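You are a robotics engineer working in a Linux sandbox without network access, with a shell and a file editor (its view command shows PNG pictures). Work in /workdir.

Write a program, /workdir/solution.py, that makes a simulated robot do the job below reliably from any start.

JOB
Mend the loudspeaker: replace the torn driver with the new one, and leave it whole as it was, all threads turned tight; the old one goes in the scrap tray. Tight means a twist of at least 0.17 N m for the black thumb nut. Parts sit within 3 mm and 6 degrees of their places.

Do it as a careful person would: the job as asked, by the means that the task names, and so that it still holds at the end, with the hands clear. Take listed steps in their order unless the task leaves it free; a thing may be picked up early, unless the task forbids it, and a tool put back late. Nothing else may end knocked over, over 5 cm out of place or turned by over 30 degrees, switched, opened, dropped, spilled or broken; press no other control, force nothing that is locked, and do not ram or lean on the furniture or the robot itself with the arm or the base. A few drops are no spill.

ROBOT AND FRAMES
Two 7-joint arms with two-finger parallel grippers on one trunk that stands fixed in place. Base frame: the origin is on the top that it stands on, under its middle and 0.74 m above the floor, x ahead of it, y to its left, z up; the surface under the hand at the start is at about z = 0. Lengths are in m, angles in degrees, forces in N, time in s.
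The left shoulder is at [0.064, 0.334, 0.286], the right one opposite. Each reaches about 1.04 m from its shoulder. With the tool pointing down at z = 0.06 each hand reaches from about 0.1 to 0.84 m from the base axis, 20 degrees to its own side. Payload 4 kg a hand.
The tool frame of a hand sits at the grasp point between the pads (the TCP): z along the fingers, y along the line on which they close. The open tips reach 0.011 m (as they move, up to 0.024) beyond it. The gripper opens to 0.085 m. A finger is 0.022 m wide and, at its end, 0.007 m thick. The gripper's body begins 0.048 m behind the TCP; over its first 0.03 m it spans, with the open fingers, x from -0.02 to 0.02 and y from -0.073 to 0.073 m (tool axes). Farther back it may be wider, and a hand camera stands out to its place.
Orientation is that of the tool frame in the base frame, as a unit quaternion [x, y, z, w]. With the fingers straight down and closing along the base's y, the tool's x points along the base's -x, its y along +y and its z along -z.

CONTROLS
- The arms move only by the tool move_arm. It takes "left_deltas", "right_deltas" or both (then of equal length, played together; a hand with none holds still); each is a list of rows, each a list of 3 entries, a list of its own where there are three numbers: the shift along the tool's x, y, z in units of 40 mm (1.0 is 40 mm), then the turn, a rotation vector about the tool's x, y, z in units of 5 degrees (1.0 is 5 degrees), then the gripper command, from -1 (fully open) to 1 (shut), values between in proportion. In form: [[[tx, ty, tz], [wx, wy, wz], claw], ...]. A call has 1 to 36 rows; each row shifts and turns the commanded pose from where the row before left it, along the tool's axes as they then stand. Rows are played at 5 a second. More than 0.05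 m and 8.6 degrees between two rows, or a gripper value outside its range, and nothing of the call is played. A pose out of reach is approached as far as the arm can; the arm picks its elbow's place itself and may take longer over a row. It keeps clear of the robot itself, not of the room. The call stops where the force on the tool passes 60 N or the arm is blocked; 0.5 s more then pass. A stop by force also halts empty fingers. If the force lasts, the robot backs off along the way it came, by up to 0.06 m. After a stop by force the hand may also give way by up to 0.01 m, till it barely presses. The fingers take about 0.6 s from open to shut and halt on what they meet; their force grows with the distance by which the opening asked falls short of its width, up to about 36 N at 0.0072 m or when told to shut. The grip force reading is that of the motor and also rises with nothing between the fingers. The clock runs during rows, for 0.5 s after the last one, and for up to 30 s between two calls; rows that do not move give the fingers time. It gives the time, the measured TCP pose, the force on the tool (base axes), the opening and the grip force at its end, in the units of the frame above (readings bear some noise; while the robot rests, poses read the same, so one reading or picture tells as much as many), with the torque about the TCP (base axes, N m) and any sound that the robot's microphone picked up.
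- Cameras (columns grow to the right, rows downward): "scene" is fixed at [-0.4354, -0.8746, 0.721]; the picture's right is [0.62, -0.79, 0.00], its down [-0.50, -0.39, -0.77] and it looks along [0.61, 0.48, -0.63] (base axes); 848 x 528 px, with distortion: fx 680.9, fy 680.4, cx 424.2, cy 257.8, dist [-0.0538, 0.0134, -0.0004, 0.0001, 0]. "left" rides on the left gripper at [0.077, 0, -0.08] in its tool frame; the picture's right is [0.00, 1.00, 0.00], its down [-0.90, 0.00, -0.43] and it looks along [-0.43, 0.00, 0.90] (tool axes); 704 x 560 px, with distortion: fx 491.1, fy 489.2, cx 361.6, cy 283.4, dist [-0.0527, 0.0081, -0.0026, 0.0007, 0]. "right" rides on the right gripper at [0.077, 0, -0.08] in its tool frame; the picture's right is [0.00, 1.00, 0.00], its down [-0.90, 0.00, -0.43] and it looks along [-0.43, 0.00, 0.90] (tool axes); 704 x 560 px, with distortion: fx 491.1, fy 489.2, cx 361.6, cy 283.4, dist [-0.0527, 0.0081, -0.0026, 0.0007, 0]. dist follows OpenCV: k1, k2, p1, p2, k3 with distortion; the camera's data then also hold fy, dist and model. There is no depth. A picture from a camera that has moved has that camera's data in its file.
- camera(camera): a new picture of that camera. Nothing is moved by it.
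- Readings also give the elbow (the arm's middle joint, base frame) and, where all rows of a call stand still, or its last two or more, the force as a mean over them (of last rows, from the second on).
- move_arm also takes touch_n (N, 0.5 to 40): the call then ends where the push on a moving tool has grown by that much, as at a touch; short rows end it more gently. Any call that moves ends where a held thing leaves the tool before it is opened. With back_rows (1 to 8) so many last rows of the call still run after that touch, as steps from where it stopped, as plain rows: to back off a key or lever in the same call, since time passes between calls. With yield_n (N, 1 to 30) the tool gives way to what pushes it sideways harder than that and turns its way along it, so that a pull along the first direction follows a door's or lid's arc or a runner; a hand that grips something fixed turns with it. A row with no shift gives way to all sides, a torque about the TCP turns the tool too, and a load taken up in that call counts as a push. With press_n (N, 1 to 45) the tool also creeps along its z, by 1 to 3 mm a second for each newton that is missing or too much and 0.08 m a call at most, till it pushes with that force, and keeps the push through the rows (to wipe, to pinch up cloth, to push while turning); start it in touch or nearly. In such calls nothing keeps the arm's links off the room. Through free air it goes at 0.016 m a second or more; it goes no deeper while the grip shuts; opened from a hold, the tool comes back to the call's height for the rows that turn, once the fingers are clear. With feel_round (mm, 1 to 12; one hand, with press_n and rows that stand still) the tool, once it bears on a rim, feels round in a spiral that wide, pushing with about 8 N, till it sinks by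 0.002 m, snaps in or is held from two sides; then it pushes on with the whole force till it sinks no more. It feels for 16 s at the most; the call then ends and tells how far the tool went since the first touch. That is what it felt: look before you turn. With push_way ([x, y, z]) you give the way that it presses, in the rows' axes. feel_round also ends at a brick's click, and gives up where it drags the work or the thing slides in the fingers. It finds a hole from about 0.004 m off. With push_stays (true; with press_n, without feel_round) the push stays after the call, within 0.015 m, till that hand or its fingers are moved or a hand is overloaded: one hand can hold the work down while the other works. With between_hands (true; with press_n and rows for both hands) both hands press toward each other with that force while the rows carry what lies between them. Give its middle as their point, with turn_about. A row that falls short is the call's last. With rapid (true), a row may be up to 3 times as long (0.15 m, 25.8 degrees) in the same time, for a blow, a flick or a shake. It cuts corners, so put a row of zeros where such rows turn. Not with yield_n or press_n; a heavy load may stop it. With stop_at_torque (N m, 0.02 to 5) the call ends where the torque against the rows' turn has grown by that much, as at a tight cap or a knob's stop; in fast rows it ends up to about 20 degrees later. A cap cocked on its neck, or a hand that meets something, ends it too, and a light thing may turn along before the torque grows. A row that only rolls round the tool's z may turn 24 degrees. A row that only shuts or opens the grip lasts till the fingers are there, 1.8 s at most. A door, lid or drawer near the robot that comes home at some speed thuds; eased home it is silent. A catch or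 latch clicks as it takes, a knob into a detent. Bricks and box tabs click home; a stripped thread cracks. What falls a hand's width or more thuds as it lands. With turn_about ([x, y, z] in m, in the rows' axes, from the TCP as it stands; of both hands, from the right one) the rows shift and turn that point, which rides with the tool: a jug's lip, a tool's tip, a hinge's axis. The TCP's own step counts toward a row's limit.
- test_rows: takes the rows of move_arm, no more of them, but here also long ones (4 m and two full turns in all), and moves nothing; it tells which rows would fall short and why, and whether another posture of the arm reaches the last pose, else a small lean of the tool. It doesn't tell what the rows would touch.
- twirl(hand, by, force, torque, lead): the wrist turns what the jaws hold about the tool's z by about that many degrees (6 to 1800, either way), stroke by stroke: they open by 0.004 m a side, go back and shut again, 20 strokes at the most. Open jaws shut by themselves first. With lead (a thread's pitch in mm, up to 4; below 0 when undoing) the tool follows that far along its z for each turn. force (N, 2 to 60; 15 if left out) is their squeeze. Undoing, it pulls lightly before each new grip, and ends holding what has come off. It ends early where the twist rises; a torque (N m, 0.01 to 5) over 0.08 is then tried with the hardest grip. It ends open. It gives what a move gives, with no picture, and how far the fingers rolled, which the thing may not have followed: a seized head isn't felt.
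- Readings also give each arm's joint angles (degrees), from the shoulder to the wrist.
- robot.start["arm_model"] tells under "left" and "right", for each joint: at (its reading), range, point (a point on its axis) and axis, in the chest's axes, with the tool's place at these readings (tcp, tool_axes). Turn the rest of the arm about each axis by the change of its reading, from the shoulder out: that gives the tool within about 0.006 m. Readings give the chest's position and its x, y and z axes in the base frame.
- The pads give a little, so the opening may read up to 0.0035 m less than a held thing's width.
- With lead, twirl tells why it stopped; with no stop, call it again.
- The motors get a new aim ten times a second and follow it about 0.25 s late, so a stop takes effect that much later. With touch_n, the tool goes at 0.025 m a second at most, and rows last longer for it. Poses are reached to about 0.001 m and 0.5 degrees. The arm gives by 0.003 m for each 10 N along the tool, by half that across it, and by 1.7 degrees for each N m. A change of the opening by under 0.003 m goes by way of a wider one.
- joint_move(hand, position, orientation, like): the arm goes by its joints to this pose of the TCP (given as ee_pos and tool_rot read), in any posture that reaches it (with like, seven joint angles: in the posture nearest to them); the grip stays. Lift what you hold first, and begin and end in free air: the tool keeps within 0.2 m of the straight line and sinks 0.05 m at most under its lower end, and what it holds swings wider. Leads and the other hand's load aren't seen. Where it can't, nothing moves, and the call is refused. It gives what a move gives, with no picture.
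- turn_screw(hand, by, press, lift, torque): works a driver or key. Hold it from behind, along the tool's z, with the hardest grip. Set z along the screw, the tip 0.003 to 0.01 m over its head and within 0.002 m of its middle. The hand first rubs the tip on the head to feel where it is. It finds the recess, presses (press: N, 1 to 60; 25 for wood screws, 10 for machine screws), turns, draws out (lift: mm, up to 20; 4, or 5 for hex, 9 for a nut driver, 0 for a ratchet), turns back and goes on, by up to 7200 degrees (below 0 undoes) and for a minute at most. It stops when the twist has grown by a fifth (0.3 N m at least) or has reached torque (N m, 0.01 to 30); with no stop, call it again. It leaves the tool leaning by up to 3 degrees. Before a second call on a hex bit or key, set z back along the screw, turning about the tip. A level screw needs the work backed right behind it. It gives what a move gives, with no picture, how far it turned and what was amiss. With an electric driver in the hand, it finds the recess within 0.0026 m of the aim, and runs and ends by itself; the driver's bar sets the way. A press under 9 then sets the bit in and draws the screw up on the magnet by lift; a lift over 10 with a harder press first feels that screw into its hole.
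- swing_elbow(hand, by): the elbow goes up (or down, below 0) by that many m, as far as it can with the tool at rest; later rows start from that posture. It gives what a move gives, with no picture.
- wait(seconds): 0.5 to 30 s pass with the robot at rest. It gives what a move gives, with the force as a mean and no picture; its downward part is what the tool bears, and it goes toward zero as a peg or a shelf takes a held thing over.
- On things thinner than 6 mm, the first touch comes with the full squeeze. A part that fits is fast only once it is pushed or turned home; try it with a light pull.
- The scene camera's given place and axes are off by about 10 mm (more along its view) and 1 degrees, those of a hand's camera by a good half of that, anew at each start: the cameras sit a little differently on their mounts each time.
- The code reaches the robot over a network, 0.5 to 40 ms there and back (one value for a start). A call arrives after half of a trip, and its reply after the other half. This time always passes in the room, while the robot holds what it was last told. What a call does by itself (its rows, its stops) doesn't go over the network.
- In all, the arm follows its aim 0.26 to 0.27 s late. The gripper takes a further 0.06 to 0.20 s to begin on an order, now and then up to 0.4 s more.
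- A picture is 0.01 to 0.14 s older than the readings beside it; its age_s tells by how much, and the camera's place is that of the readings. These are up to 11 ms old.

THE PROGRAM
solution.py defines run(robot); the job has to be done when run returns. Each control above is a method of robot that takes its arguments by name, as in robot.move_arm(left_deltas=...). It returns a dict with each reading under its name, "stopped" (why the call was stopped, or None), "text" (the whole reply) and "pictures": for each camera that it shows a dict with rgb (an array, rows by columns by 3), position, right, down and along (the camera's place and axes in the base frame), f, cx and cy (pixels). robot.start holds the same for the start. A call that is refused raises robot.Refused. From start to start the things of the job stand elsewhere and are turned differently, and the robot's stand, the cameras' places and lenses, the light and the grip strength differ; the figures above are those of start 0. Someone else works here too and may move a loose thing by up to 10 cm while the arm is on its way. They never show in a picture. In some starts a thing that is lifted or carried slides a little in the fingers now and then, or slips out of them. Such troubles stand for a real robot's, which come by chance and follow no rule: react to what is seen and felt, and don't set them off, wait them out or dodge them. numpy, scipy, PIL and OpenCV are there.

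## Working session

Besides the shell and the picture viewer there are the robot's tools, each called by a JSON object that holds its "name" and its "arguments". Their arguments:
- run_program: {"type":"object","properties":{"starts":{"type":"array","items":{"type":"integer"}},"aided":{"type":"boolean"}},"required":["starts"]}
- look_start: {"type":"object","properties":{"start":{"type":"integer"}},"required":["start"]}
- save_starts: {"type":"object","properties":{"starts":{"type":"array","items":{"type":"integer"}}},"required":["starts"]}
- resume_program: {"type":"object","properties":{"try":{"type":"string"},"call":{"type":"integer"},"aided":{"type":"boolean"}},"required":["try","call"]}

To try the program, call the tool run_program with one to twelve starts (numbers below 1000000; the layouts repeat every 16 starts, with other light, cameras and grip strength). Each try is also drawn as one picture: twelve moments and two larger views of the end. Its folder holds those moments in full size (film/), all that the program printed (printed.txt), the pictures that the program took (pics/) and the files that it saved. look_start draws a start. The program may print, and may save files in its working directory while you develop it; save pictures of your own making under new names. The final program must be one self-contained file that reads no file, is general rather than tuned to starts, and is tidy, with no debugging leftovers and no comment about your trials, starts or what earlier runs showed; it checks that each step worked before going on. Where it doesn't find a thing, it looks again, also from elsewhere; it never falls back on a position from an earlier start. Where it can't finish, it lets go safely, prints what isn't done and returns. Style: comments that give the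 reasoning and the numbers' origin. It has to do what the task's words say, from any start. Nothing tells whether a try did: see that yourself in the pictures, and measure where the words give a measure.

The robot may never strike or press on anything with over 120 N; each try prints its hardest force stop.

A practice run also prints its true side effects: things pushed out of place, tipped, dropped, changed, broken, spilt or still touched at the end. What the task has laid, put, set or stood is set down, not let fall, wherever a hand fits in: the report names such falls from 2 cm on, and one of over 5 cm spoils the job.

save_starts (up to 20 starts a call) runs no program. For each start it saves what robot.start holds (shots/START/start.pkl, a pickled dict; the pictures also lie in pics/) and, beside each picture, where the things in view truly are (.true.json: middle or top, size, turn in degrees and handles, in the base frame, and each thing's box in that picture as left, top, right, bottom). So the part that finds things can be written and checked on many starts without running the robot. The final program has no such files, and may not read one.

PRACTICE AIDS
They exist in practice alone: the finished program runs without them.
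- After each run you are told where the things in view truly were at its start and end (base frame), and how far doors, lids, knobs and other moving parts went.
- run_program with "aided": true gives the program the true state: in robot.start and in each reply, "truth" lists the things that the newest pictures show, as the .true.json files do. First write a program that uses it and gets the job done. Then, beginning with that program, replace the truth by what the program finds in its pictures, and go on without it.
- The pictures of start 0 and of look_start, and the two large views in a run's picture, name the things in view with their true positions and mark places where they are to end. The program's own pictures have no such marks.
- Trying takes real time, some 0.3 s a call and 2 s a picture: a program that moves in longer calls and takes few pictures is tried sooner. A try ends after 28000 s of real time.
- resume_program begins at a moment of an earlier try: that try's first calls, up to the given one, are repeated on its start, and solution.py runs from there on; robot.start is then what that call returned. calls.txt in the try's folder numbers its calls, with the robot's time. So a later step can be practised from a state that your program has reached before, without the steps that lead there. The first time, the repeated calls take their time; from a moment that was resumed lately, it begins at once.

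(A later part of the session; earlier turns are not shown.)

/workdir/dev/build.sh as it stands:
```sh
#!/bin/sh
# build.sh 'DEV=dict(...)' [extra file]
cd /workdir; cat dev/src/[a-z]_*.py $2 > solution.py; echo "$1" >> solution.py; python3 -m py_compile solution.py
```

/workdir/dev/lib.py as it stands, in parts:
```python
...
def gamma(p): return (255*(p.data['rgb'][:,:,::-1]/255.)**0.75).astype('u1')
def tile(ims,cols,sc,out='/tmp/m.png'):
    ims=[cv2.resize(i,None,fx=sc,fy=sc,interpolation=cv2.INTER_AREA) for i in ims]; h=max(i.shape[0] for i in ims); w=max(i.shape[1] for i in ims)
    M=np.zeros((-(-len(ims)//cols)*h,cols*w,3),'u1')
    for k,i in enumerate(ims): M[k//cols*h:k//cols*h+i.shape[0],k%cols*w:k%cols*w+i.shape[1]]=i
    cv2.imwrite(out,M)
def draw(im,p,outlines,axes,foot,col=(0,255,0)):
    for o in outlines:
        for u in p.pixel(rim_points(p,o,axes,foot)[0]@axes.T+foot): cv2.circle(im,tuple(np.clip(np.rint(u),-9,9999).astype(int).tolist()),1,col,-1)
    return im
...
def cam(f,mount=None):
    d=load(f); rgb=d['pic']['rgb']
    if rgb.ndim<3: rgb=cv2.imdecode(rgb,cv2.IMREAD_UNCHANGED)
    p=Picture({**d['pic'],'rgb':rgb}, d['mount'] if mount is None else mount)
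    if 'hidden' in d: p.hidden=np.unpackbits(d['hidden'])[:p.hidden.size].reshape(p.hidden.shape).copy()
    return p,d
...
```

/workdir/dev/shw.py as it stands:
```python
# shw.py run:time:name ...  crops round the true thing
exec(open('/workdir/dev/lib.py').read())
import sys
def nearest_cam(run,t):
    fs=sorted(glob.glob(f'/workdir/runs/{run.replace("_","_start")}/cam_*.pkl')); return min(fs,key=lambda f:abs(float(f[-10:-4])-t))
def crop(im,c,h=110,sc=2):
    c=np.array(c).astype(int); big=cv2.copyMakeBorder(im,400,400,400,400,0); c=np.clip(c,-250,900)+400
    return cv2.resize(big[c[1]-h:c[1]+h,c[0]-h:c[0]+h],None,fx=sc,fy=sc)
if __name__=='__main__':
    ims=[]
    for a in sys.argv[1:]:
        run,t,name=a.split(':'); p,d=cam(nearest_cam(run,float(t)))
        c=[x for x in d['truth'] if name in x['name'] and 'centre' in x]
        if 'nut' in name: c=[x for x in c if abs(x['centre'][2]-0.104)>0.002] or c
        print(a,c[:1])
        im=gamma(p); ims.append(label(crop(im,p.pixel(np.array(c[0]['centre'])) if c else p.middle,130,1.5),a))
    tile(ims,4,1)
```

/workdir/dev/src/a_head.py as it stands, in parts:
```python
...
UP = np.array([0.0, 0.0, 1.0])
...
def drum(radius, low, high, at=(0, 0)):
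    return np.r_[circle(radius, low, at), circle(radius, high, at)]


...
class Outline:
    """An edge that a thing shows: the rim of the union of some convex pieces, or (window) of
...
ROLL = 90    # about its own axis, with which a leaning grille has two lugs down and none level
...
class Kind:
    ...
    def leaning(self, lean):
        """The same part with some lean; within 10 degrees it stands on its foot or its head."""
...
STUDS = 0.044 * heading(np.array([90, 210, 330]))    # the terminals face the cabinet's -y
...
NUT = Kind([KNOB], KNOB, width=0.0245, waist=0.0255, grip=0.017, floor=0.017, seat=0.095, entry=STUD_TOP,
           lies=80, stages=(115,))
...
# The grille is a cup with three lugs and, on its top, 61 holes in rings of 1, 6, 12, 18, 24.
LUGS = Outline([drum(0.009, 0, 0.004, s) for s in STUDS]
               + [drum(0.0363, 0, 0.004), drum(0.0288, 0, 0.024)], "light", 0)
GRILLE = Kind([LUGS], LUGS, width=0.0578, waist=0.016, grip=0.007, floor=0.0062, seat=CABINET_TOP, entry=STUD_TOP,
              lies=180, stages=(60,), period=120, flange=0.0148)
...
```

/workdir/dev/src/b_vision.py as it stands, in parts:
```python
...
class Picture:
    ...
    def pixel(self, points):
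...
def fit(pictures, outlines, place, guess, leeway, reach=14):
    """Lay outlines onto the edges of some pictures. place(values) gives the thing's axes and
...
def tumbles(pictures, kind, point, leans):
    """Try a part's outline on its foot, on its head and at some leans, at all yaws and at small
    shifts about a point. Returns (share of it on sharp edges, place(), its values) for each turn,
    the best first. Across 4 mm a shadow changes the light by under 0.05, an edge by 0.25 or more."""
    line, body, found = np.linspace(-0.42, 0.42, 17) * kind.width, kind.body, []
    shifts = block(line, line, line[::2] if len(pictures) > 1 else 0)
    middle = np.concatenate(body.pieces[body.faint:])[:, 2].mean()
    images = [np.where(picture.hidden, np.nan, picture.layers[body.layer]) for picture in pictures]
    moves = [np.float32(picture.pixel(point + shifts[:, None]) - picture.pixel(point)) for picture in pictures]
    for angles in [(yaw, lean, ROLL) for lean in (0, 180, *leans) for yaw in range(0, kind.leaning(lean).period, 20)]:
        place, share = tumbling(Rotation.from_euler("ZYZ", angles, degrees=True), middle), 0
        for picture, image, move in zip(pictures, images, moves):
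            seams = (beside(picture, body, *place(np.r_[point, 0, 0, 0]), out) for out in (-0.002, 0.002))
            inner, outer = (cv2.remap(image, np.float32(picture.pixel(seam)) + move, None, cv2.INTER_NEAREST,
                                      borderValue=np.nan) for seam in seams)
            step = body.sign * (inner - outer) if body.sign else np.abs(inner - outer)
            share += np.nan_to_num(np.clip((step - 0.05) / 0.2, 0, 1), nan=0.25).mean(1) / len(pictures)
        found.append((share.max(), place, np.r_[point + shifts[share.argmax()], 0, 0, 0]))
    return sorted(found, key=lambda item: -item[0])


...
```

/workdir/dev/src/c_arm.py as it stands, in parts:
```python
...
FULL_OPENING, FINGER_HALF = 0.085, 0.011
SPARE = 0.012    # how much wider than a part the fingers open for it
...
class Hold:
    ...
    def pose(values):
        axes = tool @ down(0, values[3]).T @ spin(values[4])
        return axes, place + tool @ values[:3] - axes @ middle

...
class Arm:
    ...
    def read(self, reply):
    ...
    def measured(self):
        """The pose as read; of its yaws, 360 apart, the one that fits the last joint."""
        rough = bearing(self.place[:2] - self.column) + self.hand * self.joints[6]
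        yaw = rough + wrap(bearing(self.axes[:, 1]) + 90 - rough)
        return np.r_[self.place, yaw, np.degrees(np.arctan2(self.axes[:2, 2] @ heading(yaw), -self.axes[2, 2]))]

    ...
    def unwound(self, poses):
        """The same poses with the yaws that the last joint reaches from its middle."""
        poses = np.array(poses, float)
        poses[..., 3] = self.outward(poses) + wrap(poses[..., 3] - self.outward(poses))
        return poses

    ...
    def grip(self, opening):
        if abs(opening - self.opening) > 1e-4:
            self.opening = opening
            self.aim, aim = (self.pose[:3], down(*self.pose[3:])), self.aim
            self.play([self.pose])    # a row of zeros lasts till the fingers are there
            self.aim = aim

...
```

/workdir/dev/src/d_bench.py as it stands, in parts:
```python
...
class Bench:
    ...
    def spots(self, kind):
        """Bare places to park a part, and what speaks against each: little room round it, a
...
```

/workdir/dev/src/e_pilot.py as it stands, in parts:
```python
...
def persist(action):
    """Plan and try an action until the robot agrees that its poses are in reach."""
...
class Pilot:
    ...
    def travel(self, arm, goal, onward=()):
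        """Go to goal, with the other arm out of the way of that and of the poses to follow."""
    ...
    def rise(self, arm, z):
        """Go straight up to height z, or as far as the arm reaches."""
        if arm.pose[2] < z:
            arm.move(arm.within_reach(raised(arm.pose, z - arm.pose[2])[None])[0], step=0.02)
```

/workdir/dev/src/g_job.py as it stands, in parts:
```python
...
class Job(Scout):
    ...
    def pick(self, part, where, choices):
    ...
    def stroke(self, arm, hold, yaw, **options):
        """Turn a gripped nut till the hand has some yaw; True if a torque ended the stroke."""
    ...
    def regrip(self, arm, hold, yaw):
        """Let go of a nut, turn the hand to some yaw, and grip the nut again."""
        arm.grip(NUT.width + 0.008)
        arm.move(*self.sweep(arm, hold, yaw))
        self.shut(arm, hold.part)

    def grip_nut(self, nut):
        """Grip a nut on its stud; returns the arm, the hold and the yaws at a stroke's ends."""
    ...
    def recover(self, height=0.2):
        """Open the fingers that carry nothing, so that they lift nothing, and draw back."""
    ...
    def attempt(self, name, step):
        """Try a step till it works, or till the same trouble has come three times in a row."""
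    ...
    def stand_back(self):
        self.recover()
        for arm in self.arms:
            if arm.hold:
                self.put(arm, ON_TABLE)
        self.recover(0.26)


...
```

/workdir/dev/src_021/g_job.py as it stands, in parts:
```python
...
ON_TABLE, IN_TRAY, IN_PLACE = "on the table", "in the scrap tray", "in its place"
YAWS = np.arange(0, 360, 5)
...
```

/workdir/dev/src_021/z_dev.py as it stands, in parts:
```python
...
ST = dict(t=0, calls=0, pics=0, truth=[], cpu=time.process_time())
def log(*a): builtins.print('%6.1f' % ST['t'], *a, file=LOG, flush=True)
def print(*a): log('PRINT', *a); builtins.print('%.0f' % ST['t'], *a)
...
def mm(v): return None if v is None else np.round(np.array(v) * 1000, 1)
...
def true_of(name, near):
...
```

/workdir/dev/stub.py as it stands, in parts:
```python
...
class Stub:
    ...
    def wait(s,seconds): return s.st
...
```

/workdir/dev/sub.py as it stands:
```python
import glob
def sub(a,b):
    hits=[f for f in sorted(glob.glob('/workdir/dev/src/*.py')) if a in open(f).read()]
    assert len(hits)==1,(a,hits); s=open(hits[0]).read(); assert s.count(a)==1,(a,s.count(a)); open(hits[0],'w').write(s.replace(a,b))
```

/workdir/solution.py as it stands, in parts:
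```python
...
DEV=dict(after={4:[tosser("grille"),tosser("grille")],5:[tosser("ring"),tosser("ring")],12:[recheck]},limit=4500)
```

View /tmp/m.png

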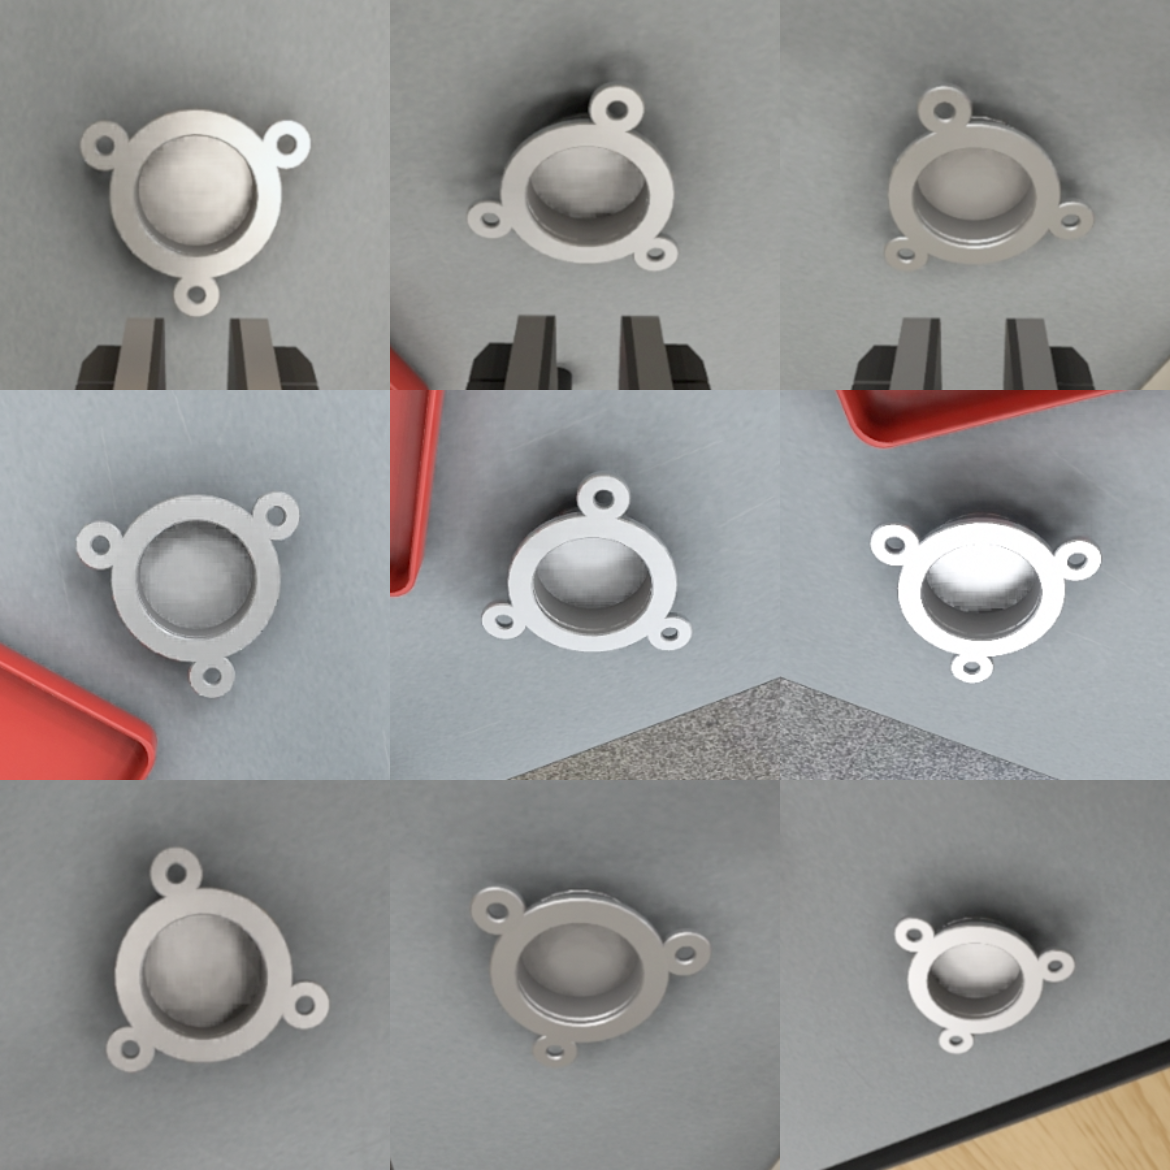

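```bash
cd /workdir; cat > /tmp/t6.py <<'EOF'
exec(open('/workdir/dev/shw.py').read().split("if __name__")[0])
sets=[]
for run,t,spot in (('176',1270,(0.2745,-0.776)),('178',1021.5,(0.3727,-0.5724)),('190',1254.3,(0.609,-0.467)),('180',1067.8,(-0.0075,-0.1276))):
    fs=sorted(glob.glob(f'/workdir/runs/021_start{run}/cam_*.pkl')); ts=np.array([float(f[-10:-4]) for f in fs]); k=np.abs(ts-t).argmin()
    pics=[cam(f)[0] for f in fs[k-2:k+1]]
    best=None
    for _,place,guess in tumbles(pics,GRILLE,np.r_[spot,0.02],())[:6]:
        v,sh=fit(pics,[GRILLE.body],place,guess,(0.005,0.005,0.005,15,15,15),8)
        if place(v)[0][2,2]<0 and (best is None or sh>best[0]): best=(sh,place,v)
    sets.append((pics,*best[1:])); print(run,best[0],best[1](best[2])[1])
def body(R,r,t,tl,cup=0.0288): return Outline([drum(r,0,tl,s) for s in STUDS]+[drum(R,0,t),drum(cup,0,0.024)],'light',0)
for R,r,t,tl in [(0.0363,0.009,0.004,0.004),(0.037,0.009,0.004,0.004),(0.037,0.0095,0.004,0.004),(0.037,0.010,0.004,0.004),(0.0375,0.010,0.004,0.004),(0.0365,0.010,0.004,0.004),(0.037,0.0105,0.004,0.004),(0.037,0.010,0.003,0.003),(0.037,0.010,0.002,0.002),(0.037,0.010,0.005,0.004)]:
    o=[fit(p,[body(R,r,t,tl)],pl,v,(0.005,0.005,0.005,15,15,15),8) for p,pl,v in sets]
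    print(R,r,t,tl,np.round([x[1] for x in o],2),np.round([s[1](x[0])[1][2]*1000 for s,x in zip(sets,o)],1))
ims=[]
for p,pl,v in sets[:3]:
    v,_=fit(p,[body(0.037,0.010,0.004,0.004)],pl,v,(0.005,0.005,0.005,15,15,15),8)
    for q in p: ims.append(crop(draw(gamma(q),q,[body(0.037,0.010,0.004,0.004)],*pl(v)),q.pixel(pl(v)[1]),110,1.8))
tile(ims[:6],3,1)
EOF
python3 /tmp/t6.py
```

```text
176 0.6248088615482831 [ 0.28 -0.77  0.02]
178 0.6356240837166979 [ 0.37 -0.57  0.02]
190 0.6323176823176823 [ 0.61 -0.47  0.02]
180 0.7581779481437049 [-0.01 -0.13  0.02]
0.0363 0.009 0.004 0.004 [0.78 0.78 0.63 0.76] [24.1 25.  24.  23.9]
0.037 0.009 0.004 0.004 [0.69 0.61 0.68 0.76] [22.6 24.  22.7 23.3]
0.037 0.0095 0.004 0.004 [0.56 0.61 0.75 0.87] [22.5 23.9 22.7 23.3]
0.037 0.01 0.004 0.004 [0.54 0.62 0.56 0.88] [22.5 24.1 21.9 22.6]
0.0375 0.01 0.004 0.004 [0.54 0.59 0.67 0.77] [22.1 23.2 21.1 21.8]
0.0365 0.01 0.004 0.004 [0.57 0.66 0.57 0.91] [23.4 24.9 23.5 23.3]
0.037 0.0105 0.004 0.004 [0.63 0.82 0.6  0.85] [22.6 23.8 22.2 22.3]
0.037 0.01 0.003 0.003 [0.52 0.59 0.56 0.88] [22.5 23.6 22.2 22.7]
0.037 0.01 0.002 0.002 [0.56 0.59 0.57 0.91] [22.6 23.5 22.3 22.7]
0.037 0.01 0.005 0.004 [0.54 0.81 0.56 0.88] [22.6 24.3 21.9 22.6]
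```

View /tmp/m.png

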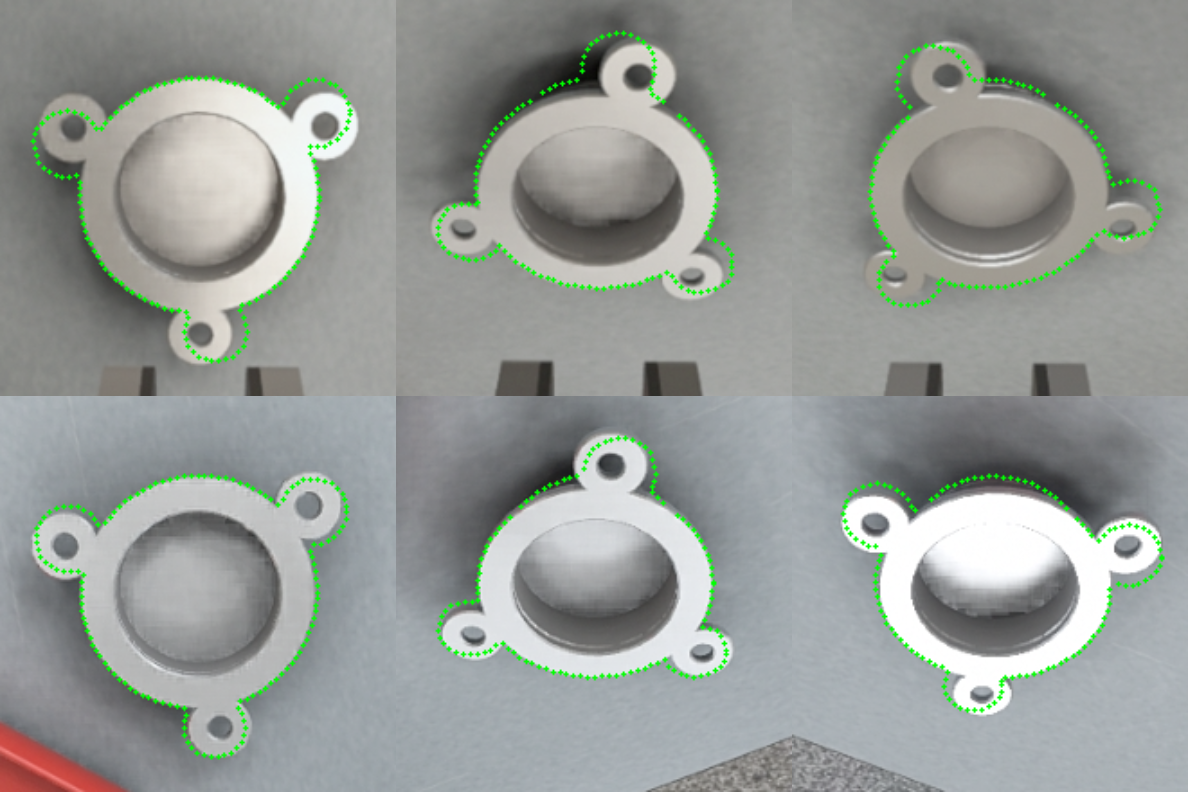

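```bash
cd /workdir; cat > /tmp/ed.py <<'EOF'
exec(open('/workdir/dev/sub.py').read())
sub("LUGS = Outline([drum(0.009, 0, 0.004, s)", "LUGS = Outline([drum(0.010, 0, 0.004, s)")
sub("""    for angles in [(yaw, lean, ROLL) for lean in (0, 180, *leans) for yaw in range(0, kind.leaning(lean).period, 20)]:
""", """    periods = {lean: kind.leaning(lean).period for lean in (0, 180, *leans)}
    for angles in [(yaw, lean, ROLL) for lean, end in periods.items() for yaw in range(0, end, max(end // 18, 5))]:
""")
EOF
python3 /tmp/ed.py; (for a in "176 grille 1000 1440" "180 grille 1030 1700"; do python3 dev/gri.py 021_$a; done > /tmp/a.txt 2>&1 & for a in "178 grille 990 1130" "190 grille 1050 1390" "178 grille 2000 2400"; do python3 dev/gri.py 021_$a; done > /tmp/b.txt 2>&1; wait); cat /tmp/a.txt /tmp/b.txt | cut -c1-190
```

```text
1016.3 ['0.88*', '0.48', '0.44', '0.39', '0.37'] 1.9s
1036.5 examine True [ 0.25 -0.73  0.  ] (array([ 251.22, -731.28,    0.  ]), -38, 180) ([0.258, -0.735, 0.012], 52.0, 180) 11.3s
1094.9 ['0.98*', '0.43', '0.42', '0.41', '0.39'] 2.9s
1116.9 examine True [ 0.2  -0.79  0.  ] (array([ 201.99, -792.86,    0.  ]), -79, 180) ([0.204, -0.8, 0.012], 11.0, 180) 11.4s
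1184.5 ['0.81*', '0.46', '0.41', '0.40', '0.35'] 1.8s
1212.8 examine True [ 0.29 -0.77  0.  ] (array([ 288.21, -774.32,    0.  ]), -28, 180) ([0.281, -0.778, 0.012], -58.0, 180) 13.6s
1248.0 ['0.92', '0.44', '0.34'] 0.8s
1270.0 examine True [ 0.28 -0.77  0.  ] (array([ 278.96, -772.63,    0.  ]), -29, 180) [] 10.9s
1288.4 ['0.96', '0.44', '0.42', '0.38', '0.36'] 2.0s
1292.8 ['0.94', '0.46', '0.43', '0.35', '0.34'] 1.6s
1297.4 ['0.98', '0.49', '0.46', '0.38', '0.37'] 1.6s
1301.8 ['0.44', '0.41', '0.40', '0.38', '0.37'] 2.7s
1309.7 ['0.41', '0.41', '0.41', '0.39', '0.30'] 1.7s
1313.7 ['0.40', '0.38', '0.29'] 0.8s
1366.8 examine False [ 0.06 -0.98  0.  ] False [] 10.8s
1430.2 examine False [ 0.5  -0.98  0.  ] False [] 10.8s
1040.1 ['0.91*', '0.43', '0.35'] 0.9s
1067.8 examine True [-0.01 -0.12  0.  ] (array([  -7.43, -127.63,    0.  ]), 65, 180) ([-0.003, -0.12, 0.012], 155.0, 180) 11.3s
1133.0 ['0.91*', '0.48', '0.44', '0.39', '0.36'] 1.5s
1176.2 examine True [ 0.55 -0.58  0.  ] (array([ 563.93, -603.43,    0.  ]), 17, 180) ([0.563, -0.612, 0.012], -13.0, 180) 11.1s
1253.7 ['0.96*', '0.53', '0.44', '0.40', '0.37'] 1.3s
1288.1 examine True [ 0.41 -0.59  0.  ] (array([ 409.13, -594.91,    0.  ]), 42, 180) ([0.417, -0.589, 0.012], 132.0, 180) 10.9s
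1334.0 ['1.00*', '0.41', '0.41', '0.39', '0.35'] 1.5s
1357.6 examine True [ 0.42 -0.6   0.  ] (array([ 420.12, -600.06,    0.  ]), 78, 180) ([0.423, -0.591, 0.012], 168.0, 180) 11.5s
1418.3 ['0.75*', '0.45', '0.41', '0.38', '0.35'] 1.8s
1440.2 examine True [ 0.42 -0.59  0.  ] (array([ 420.98, -590.99,    0.  ]), 34, 180) ([0.422, -0.599, 0.012], 4.0, 180) 11.4s
1501.9 ['0.86*', '0.41', '0.40', '0.39', '0.37'] 2.0s
1521.7 examine True [ 0.42 -0.6   0.  ] (array([ 419.39, -599.32,    0.  ]), 81, 180) ([0.427, -0.605, 0.012], 51.0, 180) 11.6s
1575.7 ['0.81*', '0.43', '0.42', '0.41', '0.41'] 2.0s
1617.4 examine True [ 0.55 -0.5   0.  ] (array([ 550.1 , -504.96,    0.  ]), 21, 180) ([0.55, -0.513, 0.012], -9.0, 180) 11.1s
1658.9 ['0.85*', '0.47', '0.43', '0.41', '0.40'] 2.0s
1698.7 examine True [ 0.54 -0.5   0.  ] (array([ 546.93, -503.24,    0.  ]), 22, 180) ([0.547, -0.512, 0.012], -8.0, 180) 11.1s
1000.8 ['0.84', '0.47', '0.44', '0.40', '0.37'] 1.8s
1021.5 examine True [ 0.37 -0.57  0.  ] (array([ 373.73, -572.88,    0.  ]), 9, 180) [] 11.7s
1041.3 ['0.86', '0.59', '0.57', '0.49', '0.45'] 2.9s
1046.5 ['0.88', '0.48', '0.47', '0.45', '0.43'] 2.0s
1068.0 examine False [ 0.35 -0.57  0.  ] False [] 14.8s
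1128.7 examine False [ 0.72 -0.53  0.  ] False [] 10.6s
1062.0 ['0.92*', '0.49', '0.40', '0.38', '0.36'] 1.9s
1068.9 ['0.70*', '0.48', '0.42', '0.41', '0.40'] 2.8s
1073.2 ['0.80*', '0.54', '0.43', '0.42', '0.41'] 1.7s
1091.5 examine True [ 0.45 -0.59  0.  ] (array([ 453.03, -595.31,    0.  ]), 66, 180) ([0.457, -0.603, 0.012], 36.0, 180) 12.1s
1140.2 ['0.97*', '0.43', '0.43', '0.40', '0.39'] 2.3s
1170.3 examine True [ 0.59 -0.47  0.  ] (array([ 589.96, -468.69,    0.  ]), 37, 180) ([0.59, -0.478, 0.012], 7.0, 180) 11.5s
1219.4 ['0.96*', '0.45', '0.44', '0.40', '0.40'] 2.4s
1254.3 examine True [ 0.61 -0.47  0.  ] (array([ 609.58, -467.98,    0.  ]), 30, 180) ([0.609, -0.478, 0.012], 0.0, 180) 11.1s
1273.1 ['0.98*', '0.40', '0.39', '0.36', '0.36'] 2.3s
1278.8 ['0.91*', '0.45', '0.42', '0.37', '0.34'] 1.9s
1283.7 ['0.78*', '0.45', '0.44', '0.42', '0.42'] 2.0s
1288.1 ['0.95*', '0.47', '0.42', '0.40', '0.40'] 3.1s
1329.4 examine False [ 0.44 -0.81  0.  ] False ([0.609, -0.478, 0.012], 0.0, 180) 10.1s
1382.4 examine False [ 0.56 -0.69  0.  ] False ([0.609, -0.478, 0.012], 0.0, 180) 10.1s
2005.9 examine False [ 0.54 -0.7   0.  ] False [] 10.1s
2039.2 examine True [ 0.36 -0.52  0.  ] (array([ 373.75, -572.58,    0.  ]), 9, 180) [] 11.5s
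2106.0 ['0.98*', '0.59', '0.49', '0.47', '0.46'] 2.5s
2138.7 examine True [ 0.49 -0.59  0.  ] (array([ 491.42, -584.13,    0.  ]), 59, 180) ([0.484, -0.583, 0.012], -91.0, 180) 11.2s
2186.3 ['0.94', '0.43', '0.40', '0.40', '0.39'] 1.8s
2206.4 examine True [ 0.44 -0.62  0.  ] (array([ 439.29, -619.74,    0.  ]), 79, 180) [] 11.3s
2261.2 ['1.00*', '0.59', '0.46', '0.42', '0.42'] 2.3s
2294.4 examine True [ 0.49 -0.58  0.  ] (array([ 494.52, -571.83,    0.  ]), 60, 180) ([0.487, -0.571, 0.012], -90.0, 180) 10.8s
2343.3 ['0.91', '0.43', '0.42', '0.41', '0.37'] 1.8s
2365.4 examine True [ 0.44 -0.62  0.  ] (array([ 441.04, -619.54,    0.  ]), 81, 180) [] 11.0s
```

```bash
cd /workdir; cat > dev/p5.py <<'EOF'
def tosser(name, where=ON_TABLE):
    def toss(job):
        part = job.bench.nuts[0] if name == 'nut' else getattr(job.bench, name)
        log('TOSS', name); t0 = ST['t']; limit = DEV.get('limit', 4500); DEV['limit'] = min(limit, t0 + 800)
        try:
            arm = job.pick(part, ON_TABLE, [(a, t) for a in job.arms for t in (-36,)])
            def go():
                feet, cost = job.bench.spots(GRILLE); yaws = YAWS[::3]
                for tilt in (72, 66, 60, 48, 36):
                    poses = arm.unwound(np.c_[np.repeat(feet, len(yaws), 0) + UP * 0.07, np.tile(yaws, len(feet)), np.full(len(feet) * len(yaws), tilt)])
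                    c = job.cost(arm, poses, arm.width) + 2 * np.repeat(cost, len(yaws))
                    if c.min() < 25: break
                job.travel(arm, poses[c.argmin()])
            persist(go)
            log('INJECT DROP', part.name, 'lean %.0f' % (arm.pose[4] - arm.hold.tilt), mm(arm.place))
            arm.grip(min(arm.width + 0.025, FULL_OPENING)); arm.hold = None; part.last = arm.place; job.recover()
            log('TOSSED', name, job.attempt('mend toss', partial(job.bring, part, where)), '%.0f s' % (ST['t'] - t0))
        except (Trouble, RuntimeError) as e:
            log('TOSSED', name, 'failed', e)
        DEV['limit'] = limit
        job.stand_back() if any(a.hold for a in job.arms) else job.recover()
    return toss
def recheck(job):
    for nut in job.bench.nuts[:2]:
        arm, hold, low, high = job.grip_nut(nut)
        if arm.pose[3] - low < 16: job.regrip(arm, hold, high)
        out = []; y0 = arm.measured()[3]
        for k in range(6):
            job.robot.camera(camera=arm.side); t = true_of('nut', nut.foot)
            rs = []
            for _ in range(8): arm.read(job.robot.wait(seconds=0.5)); rs.append(arm.torque)
            out.append('%.1f:%.3f:%s' % (y0 - arm.measured()[3], np.mean(rs), t and t[1]))
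            job.stroke(arm, hold, arm.pose[3] - 2)
        log('RECHECK', nut.name, ' '.join(out))
        arm.grip(NUT.width + SPARE); job.rise(arm, arm.pose[2] + 0.035)
EOF
sh dev/build.sh 'DEV=dict(steps=range(6), after={5:[tosser("grille"), tosser("ring"), tosser("torn", IN_TRAY), tosser("nut")]}, limit=3300)' dev/p5.py
```

```text
(no output)
```

{"name": "run_program", "arguments": {"starts": [192,193,194,197,198,199,201,202,205,206], "aided": true}}

```text
start 192: the program ran to its end; ended at 2040 s after 974 calls; force stops 0; side effects: none; picture: runs/022_start192/film.png
truly, at the start (base frame, m): loudspeaker cabinet middle [0.023, -0.55, 0.051], turned -91.0 degrees; new driver middle [0.156, -0.381, 0.019], turned -56.0 degrees; round grille middle [0.039, -0.551, 0.097], turned -91.0 degrees; black thumb nut middle [0.074, -0.551, 0.104], turned -91.0 degrees; black thumb nut middle [0.007, -0.588, 0.104], turned -91.0 degrees; black thumb nut middle [0.009, -0.512, 0.104], turned -91.0 degrees; scrap tray top [0.184, -0.562, 0.004], turned 98.0 degrees; loudspeaker leaflet middle [0.4, -0.416, 0.133], turned -97.0 degrees; scrap tray middle [0.184, -0.562, 0.013], turned 98.0 degrees; camera bracket middle [0.275, 0.18, 0.045], turned -90.0 degrees
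truly, at the end (base frame, m): loudspeaker cabinet middle [0.024, -0.547, 0.051], turned -88.0 degrees; new driver middle [0.156, -0.381, 0.019], turned -56.0 degrees; red spacer ring middle [0.1, -0.802, 0.007], turned 165.0 degrees; round grille middle [0.363, -0.852, 0.012], turned -70.0 degrees; black thumb nut middle [0.041, -0.698, 0.015], turned -84.0 degrees; black thumb nut middle [0.221, -0.701, 0.015], turned -19.0 degrees; black thumb nut middle [0.14, -0.717, 0.015], turned 142.0 degrees; torn driver middle [0.031, -0.547, 0.078], turned -88.0 degrees; scrap tray top [0.184, -0.562, 0.004], turned 98.0 degrees; scrap tray middle [0.184, -0.562, 0.013], turned 98.0 degrees; camera bracket middle [0.275, 0.18, 0.045], turned -90.0 degrees; orange finger middle [0.19, 0.195, 0.037], turned -90.0 degrees; green circuit card middle [0.274, 0.255, 0.031], turned -90.0 degrees; orange finger middle [0.19, 0.265, 0.037], turned -90.0 degrees; slotted parts holder middle [0.275, 0.22, 0.012], turned -90.0 degrees; wrist camera middle [0.14, 0.1, 0.014], turned -90.0 degrees
2038 The loudspeaker is mended.

start 193: the program ran to its end; ended at 2201 s after 984 calls; force stops 0; side effects: none; picture: runs/022_start193/film.png
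truly, at the start (base frame, m): loudspeaker cabinet middle [0.156, -0.2, 0.051], turned -98.0 degrees; new driver middle [0.291, -0.581, 0.019], turned -74.0 degrees; round grille middle [0.172, -0.202, 0.097], turned -98.0 degrees; black thumb nut middle [0.207, -0.207, 0.104], turned -98.0 degrees; black thumb nut middle [0.136, -0.235, 0.104], turned -98.0 degrees; black thumb nut middle [0.147, -0.16, 0.104], turned -98.0 degrees; scrap tray top [0.423, -0.513, 0.004], turned 22.0 degrees; loudspeaker leaflet middle [0.518, -0.136, 0.133], turned -53.0 degrees; scrap tray middle [0.423, -0.513, 0.013], turned 22.0 degrees
truly, at the end (base frame, m): loudspeaker cabinet middle [0.155, -0.198, 0.051], turned -99.0 degrees; new driver middle [0.291, -0.581, 0.019], turned -74.0 degrees; red spacer ring middle [0.255, -0.43, 0.007], turned 168.0 degrees; round grille middle [0.212, 0.215, 0.012], turned 51.0 degrees; black thumb nut middle [0.32, -0.204, 0.015], turned -16.0 degrees; black thumb nut middle [0.3, -0.301, 0.015], turned 145.0 degrees; black thumb nut middle [0.22, -0.041, 0.015], turned 48.0 degrees; loudspeaker leaflet middle [0.518, -0.136, 0.133], turned -53.0 degrees; scrap tray middle [0.423, -0.512, 0.013], turned 22.0 degrees
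1137 Trying to mend toss: the fingers shut to 0.000 on the grille
1289 Trying to mend toss: it left the fingers
2199 The loudspeaker is mended.

start 194: the program ran to its end; ended at 973 s after 433 calls; force stops 0; side effects: source grille is still touched; pressed on wallx- with the arm or base; picture: runs/022_start194/film.png
truly, at the start (base frame, m): loudspeaker cabinet middle [0.197, -0.237, 0.051], turned -74.0 degrees; new driver middle [0.164, -0.465, 0.019], turned -129.0 degrees; round grille middle [0.212, -0.233, 0.097], turned -74.0 degrees; black thumb nut middle [0.246, -0.223, 0.104], turned -74.0 degrees; black thumb nut middle [0.193, -0.278, 0.104], turned -74.0 degrees; black thumb nut middle [0.172, -0.205, 0.104], turned -74.0 degrees; scrap tray top [0.419, -0.443, 0.004], turned 0.0 degrees; loudspeaker leaflet middle [0.501, -0.176, 0.133], turned -39.0 degrees; scrap tray middle [0.419, -0.443, 0.013], turned 0.0 degrees
truly, at the end (base frame, m): loudspeaker cabinet middle [0.196, -0.237, 0.051], turned -74.0 degrees; new driver middle [0.164, -0.465, 0.019], turned -129.0 degrees; red spacer ring middle [0.259, -0.399, 0.007], turned -9.0 degrees; round grille middle [0.307, -0.282, 0.382], turned 177.0 degrees; black thumb nut middle [0.22, -0.04, 0.015], turned -33.0 degrees; black thumb nut middle [0.359, -0.299, 0.015], turned 17.0 degrees; black thumb nut middle [0.24, 0.04, 0.015], turned -27.0 degrees; torn driver middle [0.203, -0.236, 0.078], turned -74.0 degrees; scrap tray top [0.419, -0.443, 0.004], turned 0.0 degrees; loudspeaker leaflet middle [0.501, -0.176, 0.133], turned -39.0 degrees; scrap tray middle [0.419, -0.443, 0.013], turned 0.0 degrees
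972 Trying to extra 5: stopped in row 1 (left hand): the arm was blocked (upper arm on something outside); the commanded pose is now the measured one
, part.foot, YAWS)
                  ~~~~~~~~~~~~~^^^^^^^^^^^^^^^^^^^^^^^^^^^^
  File "solution.py", line 1681, in grips_at
    poses = arm.unwound(hold.poses(feet, yaws))
                        ~~~~~~~~~~^^^^^^^^^^^^
  File "solution.py", line 700, in poses
    return poses_with(self.foot, foot, yaw, self.tilt)
  File "solution.py", line 660, in poses_with
    return np.c_[at - (down(yaw, tilt) @ np.asarray(point)[..., None])[..., 0], yaw, tilt]
                 ~~~^~~~~~~~~~~~~~~~~~~~~~~~~~~~~~~~~~~~~~~~~~~~~~~~~~~~~~~~~~
TypeError: unsupported operand type(s) for -: 'NoneType' and 'float'

start 197: the program ran to its end; ended at 1920 s after 801 calls; force stops 0; side effects: none; picture: runs/022_start197/film.png
truly, at the start (base frame, m): loudspeaker cabinet middle [0.161, 0.154, 0.051], turned 77.0 degrees; new driver middle [0.016, 0.11, 0.019], turned -139.0 degrees; round grille middle [0.146, 0.157, 0.097], turned 77.0 degrees; black thumb nut middle [0.111, 0.165, 0.104], turned 77.0 degrees; black thumb nut middle [0.184, 0.187, 0.104], turned 77.0 degrees; black thumb nut middle [0.167, 0.113, 0.104], turned 77.0 degrees; scrap tray top [0.223, 0.416, 0.004], turned -60.0 degrees; scrap tray middle [0.223, 0.416, 0.013], turned -60.0 degrees
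truly, at the end (base frame, m): loudspeaker cabinet middle [0.161, 0.154, 0.051], turned 77.0 degrees; new driver middle [0.016, 0.11, 0.019], turned -139.0 degrees; red spacer ring middle [0.212, -0.27, 0.007], turned 102.0 degrees; round grille middle [0.052, -0.134, 0.012], turned -132.0 degrees; black thumb nut middle [0.241, -0.362, 0.015], turned 174.0 degrees; black thumb nut middle [0.181, 0.021, 0.015], turned -127.0 degrees; black thumb nut middle [0.22, -0.079, 0.015], turned -166.0 degrees; torn driver middle [-0.057, 0.349, 0.022], turned 58.0 degrees; scrap tray top [0.223, 0.416, 0.004], turned -60.0 degrees; red end stop middle [0.22, -0.42, 0.007], turned 90.0 degrees; red end stop middle [0.22, -0.48, 0.007], turned 90.0 degrees; wrist camera middle [0.11, -0.45, 0.014], turned 90.0 degrees; silver thumb nut middle [0.22, -0.55, 0.009], turned 90.0 degrees; rubber fingertip middle [0.14, -0.55, 0.012], turned 90.0 degrees; orange finger middle [0.06, -0.545, 0.037], turned 90.0 degrees; orange finger middle [0.06, -0.615, 0.037], turned 90.0 degrees
1649 Trying to mend toss: no grip gets hold of the torn driver as it lies
1649 Trying to mend toss: no grip gets hold of the torn driver as it lies
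1649 Trying to mend toss: no grip gets hold of the torn driver as it lies
1918 The loudspeaker is mended.

start 198: the program ran to its end; ended at 2219 s after 985 calls; force stops 0; side effects: none; picture: runs/022_start198/film.png
truly, at the start (base frame, m): loudspeaker cabinet middle [0.209, -0.282, 0.051], turned -52.0 degrees; new driver middle [0.23, -0.502, 0.019], turned -67.0 degrees; round grille middle [0.221, -0.273, 0.097], turned -52.0 degrees; black thumb nut middle [0.249, -0.251, 0.104], turned -52.0 degrees; black thumb nut middle [0.221, -0.322, 0.104], turned -52.0 degrees; black thumb nut middle [0.173, -0.262, 0.104], turned -52.0 degrees; scrap tray top [0.382, -0.382, 0.004], turned -45.0 degrees; scrap tray middle [0.382, -0.382, 0.013], turned -45.0 degrees; loudspeaker leaflet middle [0.341, -0.016, 0.133], turned -44.0 degrees
truly, at the end (base frame, m): loudspeaker cabinet middle [0.208, -0.282, 0.051], turned -51.0 degrees; new driver middle [0.23, -0.502, 0.019], turned -67.0 degrees; red spacer ring middle [0.511, -0.294, 0.007], turned 90.0 degrees; round grille middle [0.642, -0.249, 0.012], turned -129.0 degrees; black thumb nut middle [0.335, -0.522, 0.015], turned 39.0 degrees; black thumb nut middle [0.1, -0.16, 0.015], turned 5.0 degrees; torn driver middle [0.383, -0.381, 0.023], turned 165.0 degrees; scrap tray middle [0.382, -0.382, 0.013], turned -45.0 degrees; loudspeaker leaflet middle [0.377, 0.024, 0.133], turned -45.0 degrees
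1073 Trying to mend toss: the right arm fell short
1198 Trying to mend toss: the right arm fell short
2217 The loudspeaker is mended.

start 199: the program ran to its end; ended at 1928 s after 856 calls; force stops 0; side effects: none; picture: runs/022_start199/film.png
truly, at the start (base frame, m): loudspeaker cabinet middle [0.228, -0.359, 0.051], turned -61.0 degrees; new driver middle [0.335, -0.569, 0.019], turned 21.0 degrees; round grille middle [0.242, -0.351, 0.097], turned -61.0 degrees; black thumb nut middle [0.273, -0.334, 0.104], turned -61.0 degrees; black thumb nut middle [0.234, -0.399, 0.104], turned -61.0 degrees; black thumb nut middle [0.197, -0.333, 0.104], turned -61.0 degrees; scrap tray top [0.453, -0.452, 0.004], turned -45.0 degrees; loudspeaker leaflet middle [0.405, -0.11, 0.133], turned -34.0 degrees; scrap tray middle [0.453, -0.452, 0.013], turned -45.0 degrees
truly, at the end (base frame, m): loudspeaker cabinet middle [0.23, -0.359, 0.051], turned -60.0 degrees; new driver middle [0.335, -0.569, 0.019], turned 21.0 degrees; red spacer ring middle [0.585, -0.377, 0.007], turned -14.0 degrees; round grille middle [0.14, -0.253, 0.012], turned 41.0 degrees; black thumb nut middle [0.758, -0.331, 0.015], turned 30.0 degrees; black thumb nut middle [0.3, -0.481, 0.015], turned 18.0 degrees; black thumb nut middle [0.201, -0.201, 0.015], turned -6.0 degrees; torn driver middle [0.452, -0.451, 0.023], turned 110.0 degrees; scrap tray top [0.453, -0.452, 0.004], turned -45.0 degrees; scrap tray middle [0.453, -0.452, 0.013], turned -45.0 degrees; loudspeaker leaflet middle [0.405, -0.11, 0.133], turned -34.0 degrees
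1138 Trying to mend toss: it left the fingers
1181 Trying to mend toss: no grip gets hold of the grille as it lies
1194 Trying to mend toss: no grip gets hold of the grille as it lies
1194 Trying to mend toss: no grip gets hold of the grille as it lies
1443 Trying to mend toss: the fingers shut to 0.000 on the spacer ring
1776 Trying to mend toss: it left the fingers
1927 The loudspeaker is mended.

start 201: the program ran to its end; ended at 2586 s after 1089 calls; force stops 0; side effects: none; picture: runs/022_start201/film.png
truly, at the start (base frame, m): loudspeaker cabinet middle [0.232, -0.284, 0.051], turned -54.0 degrees; new driver middle [0.262, -0.516, 0.019], turned -11.0 degrees; round grille middle [0.245, -0.275, 0.097], turned -54.0 degrees; black thumb nut middle [0.273, -0.254, 0.104], turned -54.0 degrees; black thumb nut middle [0.242, -0.323, 0.104], turned -54.0 degrees; black thumb nut middle [0.197, -0.262, 0.104], turned -54.0 degrees; scrap tray top [0.391, -0.425, 0.004], turned 159.0 degrees; scrap tray middle [0.391, -0.425, 0.013], turned 159.0 degrees; loudspeaker leaflet middle [0.509, -0.19, 0.133], turned -46.0 degrees
truly, at the end (base frame, m): loudspeaker cabinet middle [0.231, -0.284, 0.051], turned -53.0 degrees; new driver middle [0.262, -0.516, 0.019], turned -11.0 degrees; red spacer ring middle [0.206, 0.144, 0.007], turned 91.0 degrees; round grille middle [0.601, -0.491, 0.012], turned -30.0 degrees; black thumb nut middle [0.298, 0.198, 0.015], turned 153.0 degrees; torn driver middle [0.392, -0.423, 0.023], turned -137.0 degrees; scrap tray top [0.391, -0.425, 0.004], turned 159.0 degrees
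1438 Trying to mend toss: the right arm fell short
2584 The loudspeaker is mended.

start 202: the program ran to its end; ended at 2133 s after 862 calls; force stops 0; side effects: none; picture: runs/022_start202/film.png
truly, at the start (base frame, m): loudspeaker cabinet middle [0.218, -0.225, 0.051], turned -103.0 degrees; new driver middle [0.268, -0.506, 0.019], turned 34.0 degrees; round grille middle [0.233, -0.228, 0.097], turned -103.0 degrees; black thumb nut middle [0.267, -0.236, 0.104], turned -103.0 degrees; black thumb nut middle [0.194, -0.258, 0.104], turned -103.0 degrees; black thumb nut middle [0.212, -0.184, 0.104], turned -103.0 degrees; scrap tray top [0.453, -0.452, 0.004], turned -45.0 degrees; loudspeaker leaflet middle [0.499, -0.185, 0.133], turned -45.0 degrees; scrap tray middle [0.453, -0.452, 0.013], turned -45.0 degrees
truly, at the end (base frame, m): loudspeaker cabinet middle [0.218, -0.225, 0.051], turned -103.0 degrees; new driver middle [0.268, -0.506, 0.019], turned 34.0 degrees; red spacer ring middle [0.239, -0.401, 0.007], turned -147.0 degrees; round grille middle [0.374, -0.624, 0.012], turned -52.0 degrees; black thumb nut middle [0.217, -0.043, 0.015], turned -75.0 degrees; black thumb nut middle [0.359, -0.321, 0.015], turned 43.0 degrees; black thumb nut middle [0.28, 0.02, 0.015], turned -8.0 degrees; torn driver middle [0.225, -0.227, 0.078], turned -103.0 degrees; scrap tray top [0.453, -0.452, 0.004], turned -45.0 degrees; loudspeaker leaflet middle [0.499, -0.185, 0.133], turned -45.0 degrees
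2132 The loudspeaker is mended.

start 205: the program ran to its end; ended at 1005 s after 416 calls; force stops 0; side effects: source grille is still touched; picture: runs/022_start205/film.png
truly, at the start (base frame, m): loudspeaker cabinet middle [0.277, -0.279, 0.051], turned 5.0 degrees; new driver middle [0.226, -0.473, 0.019], turned -1.0 degrees; round grille middle [0.275, -0.263, 0.097], turned 5.0 degrees; black thumb nut middle [0.273, -0.228, 0.104], turned 5.0 degrees; black thumb nut middle [0.24, -0.297, 0.104], turned 5.0 degrees; scrap tray top [0.453, -0.452, 0.004], turned -45.0 degrees; loudspeaker leaflet middle [0.499, -0.134, 0.133], turned -30.0 degrees; scrap tray middle [0.453, -0.452, 0.013], turned -45.0 degrees
truly, at the end (base frame, m): loudspeaker cabinet middle [0.277, -0.279, 0.051], turned 5.0 degrees; new driver middle [0.226, -0.473, 0.019], turned -1.0 degrees; red spacer ring middle [0.42, -0.301, 0.007], turned 70.0 degrees; round grille middle [0.29, -0.192, 0.322], turned 11.0 degrees; black thumb nut middle [0.22, 0.0, 0.015], turned 132.0 degrees; black thumb nut middle [0.118, -0.161, 0.015], turned 135.0 degrees; black thumb nut middle [0.2, -0.119, 0.015], turned -1.0 degrees; torn driver middle [0.277, -0.272, 0.078], turned 4.0 degrees; scrap tray top [0.453, -0.452, 0.004], turned -45.0 degrees; loudspeaker leaflet middle [0.496, -0.136, 0.133], turned -29.0 degrees; scrap tray middle [0.453, -0.452, 0.013], turned -45.0 degrees
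1005 Trying to extra 5: stopped in row 3 (left hand): the arm was blocked (upper arm on something outside); the commanded pose is now the measured one
, part.foot, YAWS)
                  ~~~~~~~~~~~~~^^^^^^^^^^^^^^^^^^^^^^^^^^^^
  File "solution.py", line 1681, in grips_at
    poses = arm.unwound(hold.poses(feet, yaws))
                        ~~~~~~~~~~^^^^^^^^^^^^
  File "solution.py", line 700, in poses
    return poses_with(self.foot, foot, yaw, self.tilt)
  File "solution.py", line 660, in poses_with
    return np.c_[at - (down(yaw, tilt) @ np.asarray(point)[..., None])[..., 0], yaw, tilt]
                 ~~~^~~~~~~~~~~~~~~~~~~~~~~~~~~~~~~~~~~~~~~~~~~~~~~~~~~~~~~~~~
TypeError: unsupported operand type(s) for -: 'NoneType' and 'float'

start 206: the program ran to its end; ended at 1647 s after 706 calls; force stops 0; side effects: none; picture: runs/022_start206/film.png
truly, at the start (base frame, m): loudspeaker cabinet middle [0.251, -0.267, 0.051], turned 0.0 degrees; new driver middle [0.308, -0.566, 0.019], turned 108.0 degrees; round grille middle [0.251, -0.251, 0.097], turned 0.0 degrees; black thumb nut middle [0.251, -0.216, 0.104], turned 0.0 degrees; black thumb nut middle [0.289, -0.282, 0.104], turned 0.0 degrees; black thumb nut middle [0.213, -0.282, 0.104], turned 0.0 degrees; scrap tray top [0.39, -0.419, 0.004], turned -57.0 degrees; loudspeaker leaflet middle [0.499, -0.113, 0.133], turned -60.0 degrees; scrap tray middle [0.39, -0.419, 0.013], turned -57.0 degrees
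truly, at the end (base frame, m): loudspeaker cabinet middle [0.251, -0.267, 0.051], turned 0.0 degrees; new driver middle [0.308, -0.566, 0.019], turned 108.0 degrees; round grille middle [0.658, -0.413, 0.012], turned -29.0 degrees; black thumb nut middle [0.299, -0.12, 0.015], turned -137.0 degrees; torn driver middle [0.381, -0.427, 0.028], turned -29.0 degrees; scrap tray top [0.39, -0.419, 0.004], turned -57.0 degrees; loudspeaker leaflet middle [0.499, -0.113, 0.133], turned -60.0 degrees; scrap tray middle [0.39, -0.419, 0.013], turned -57.0 degrees
1643 The loudspeaker is mended.
```

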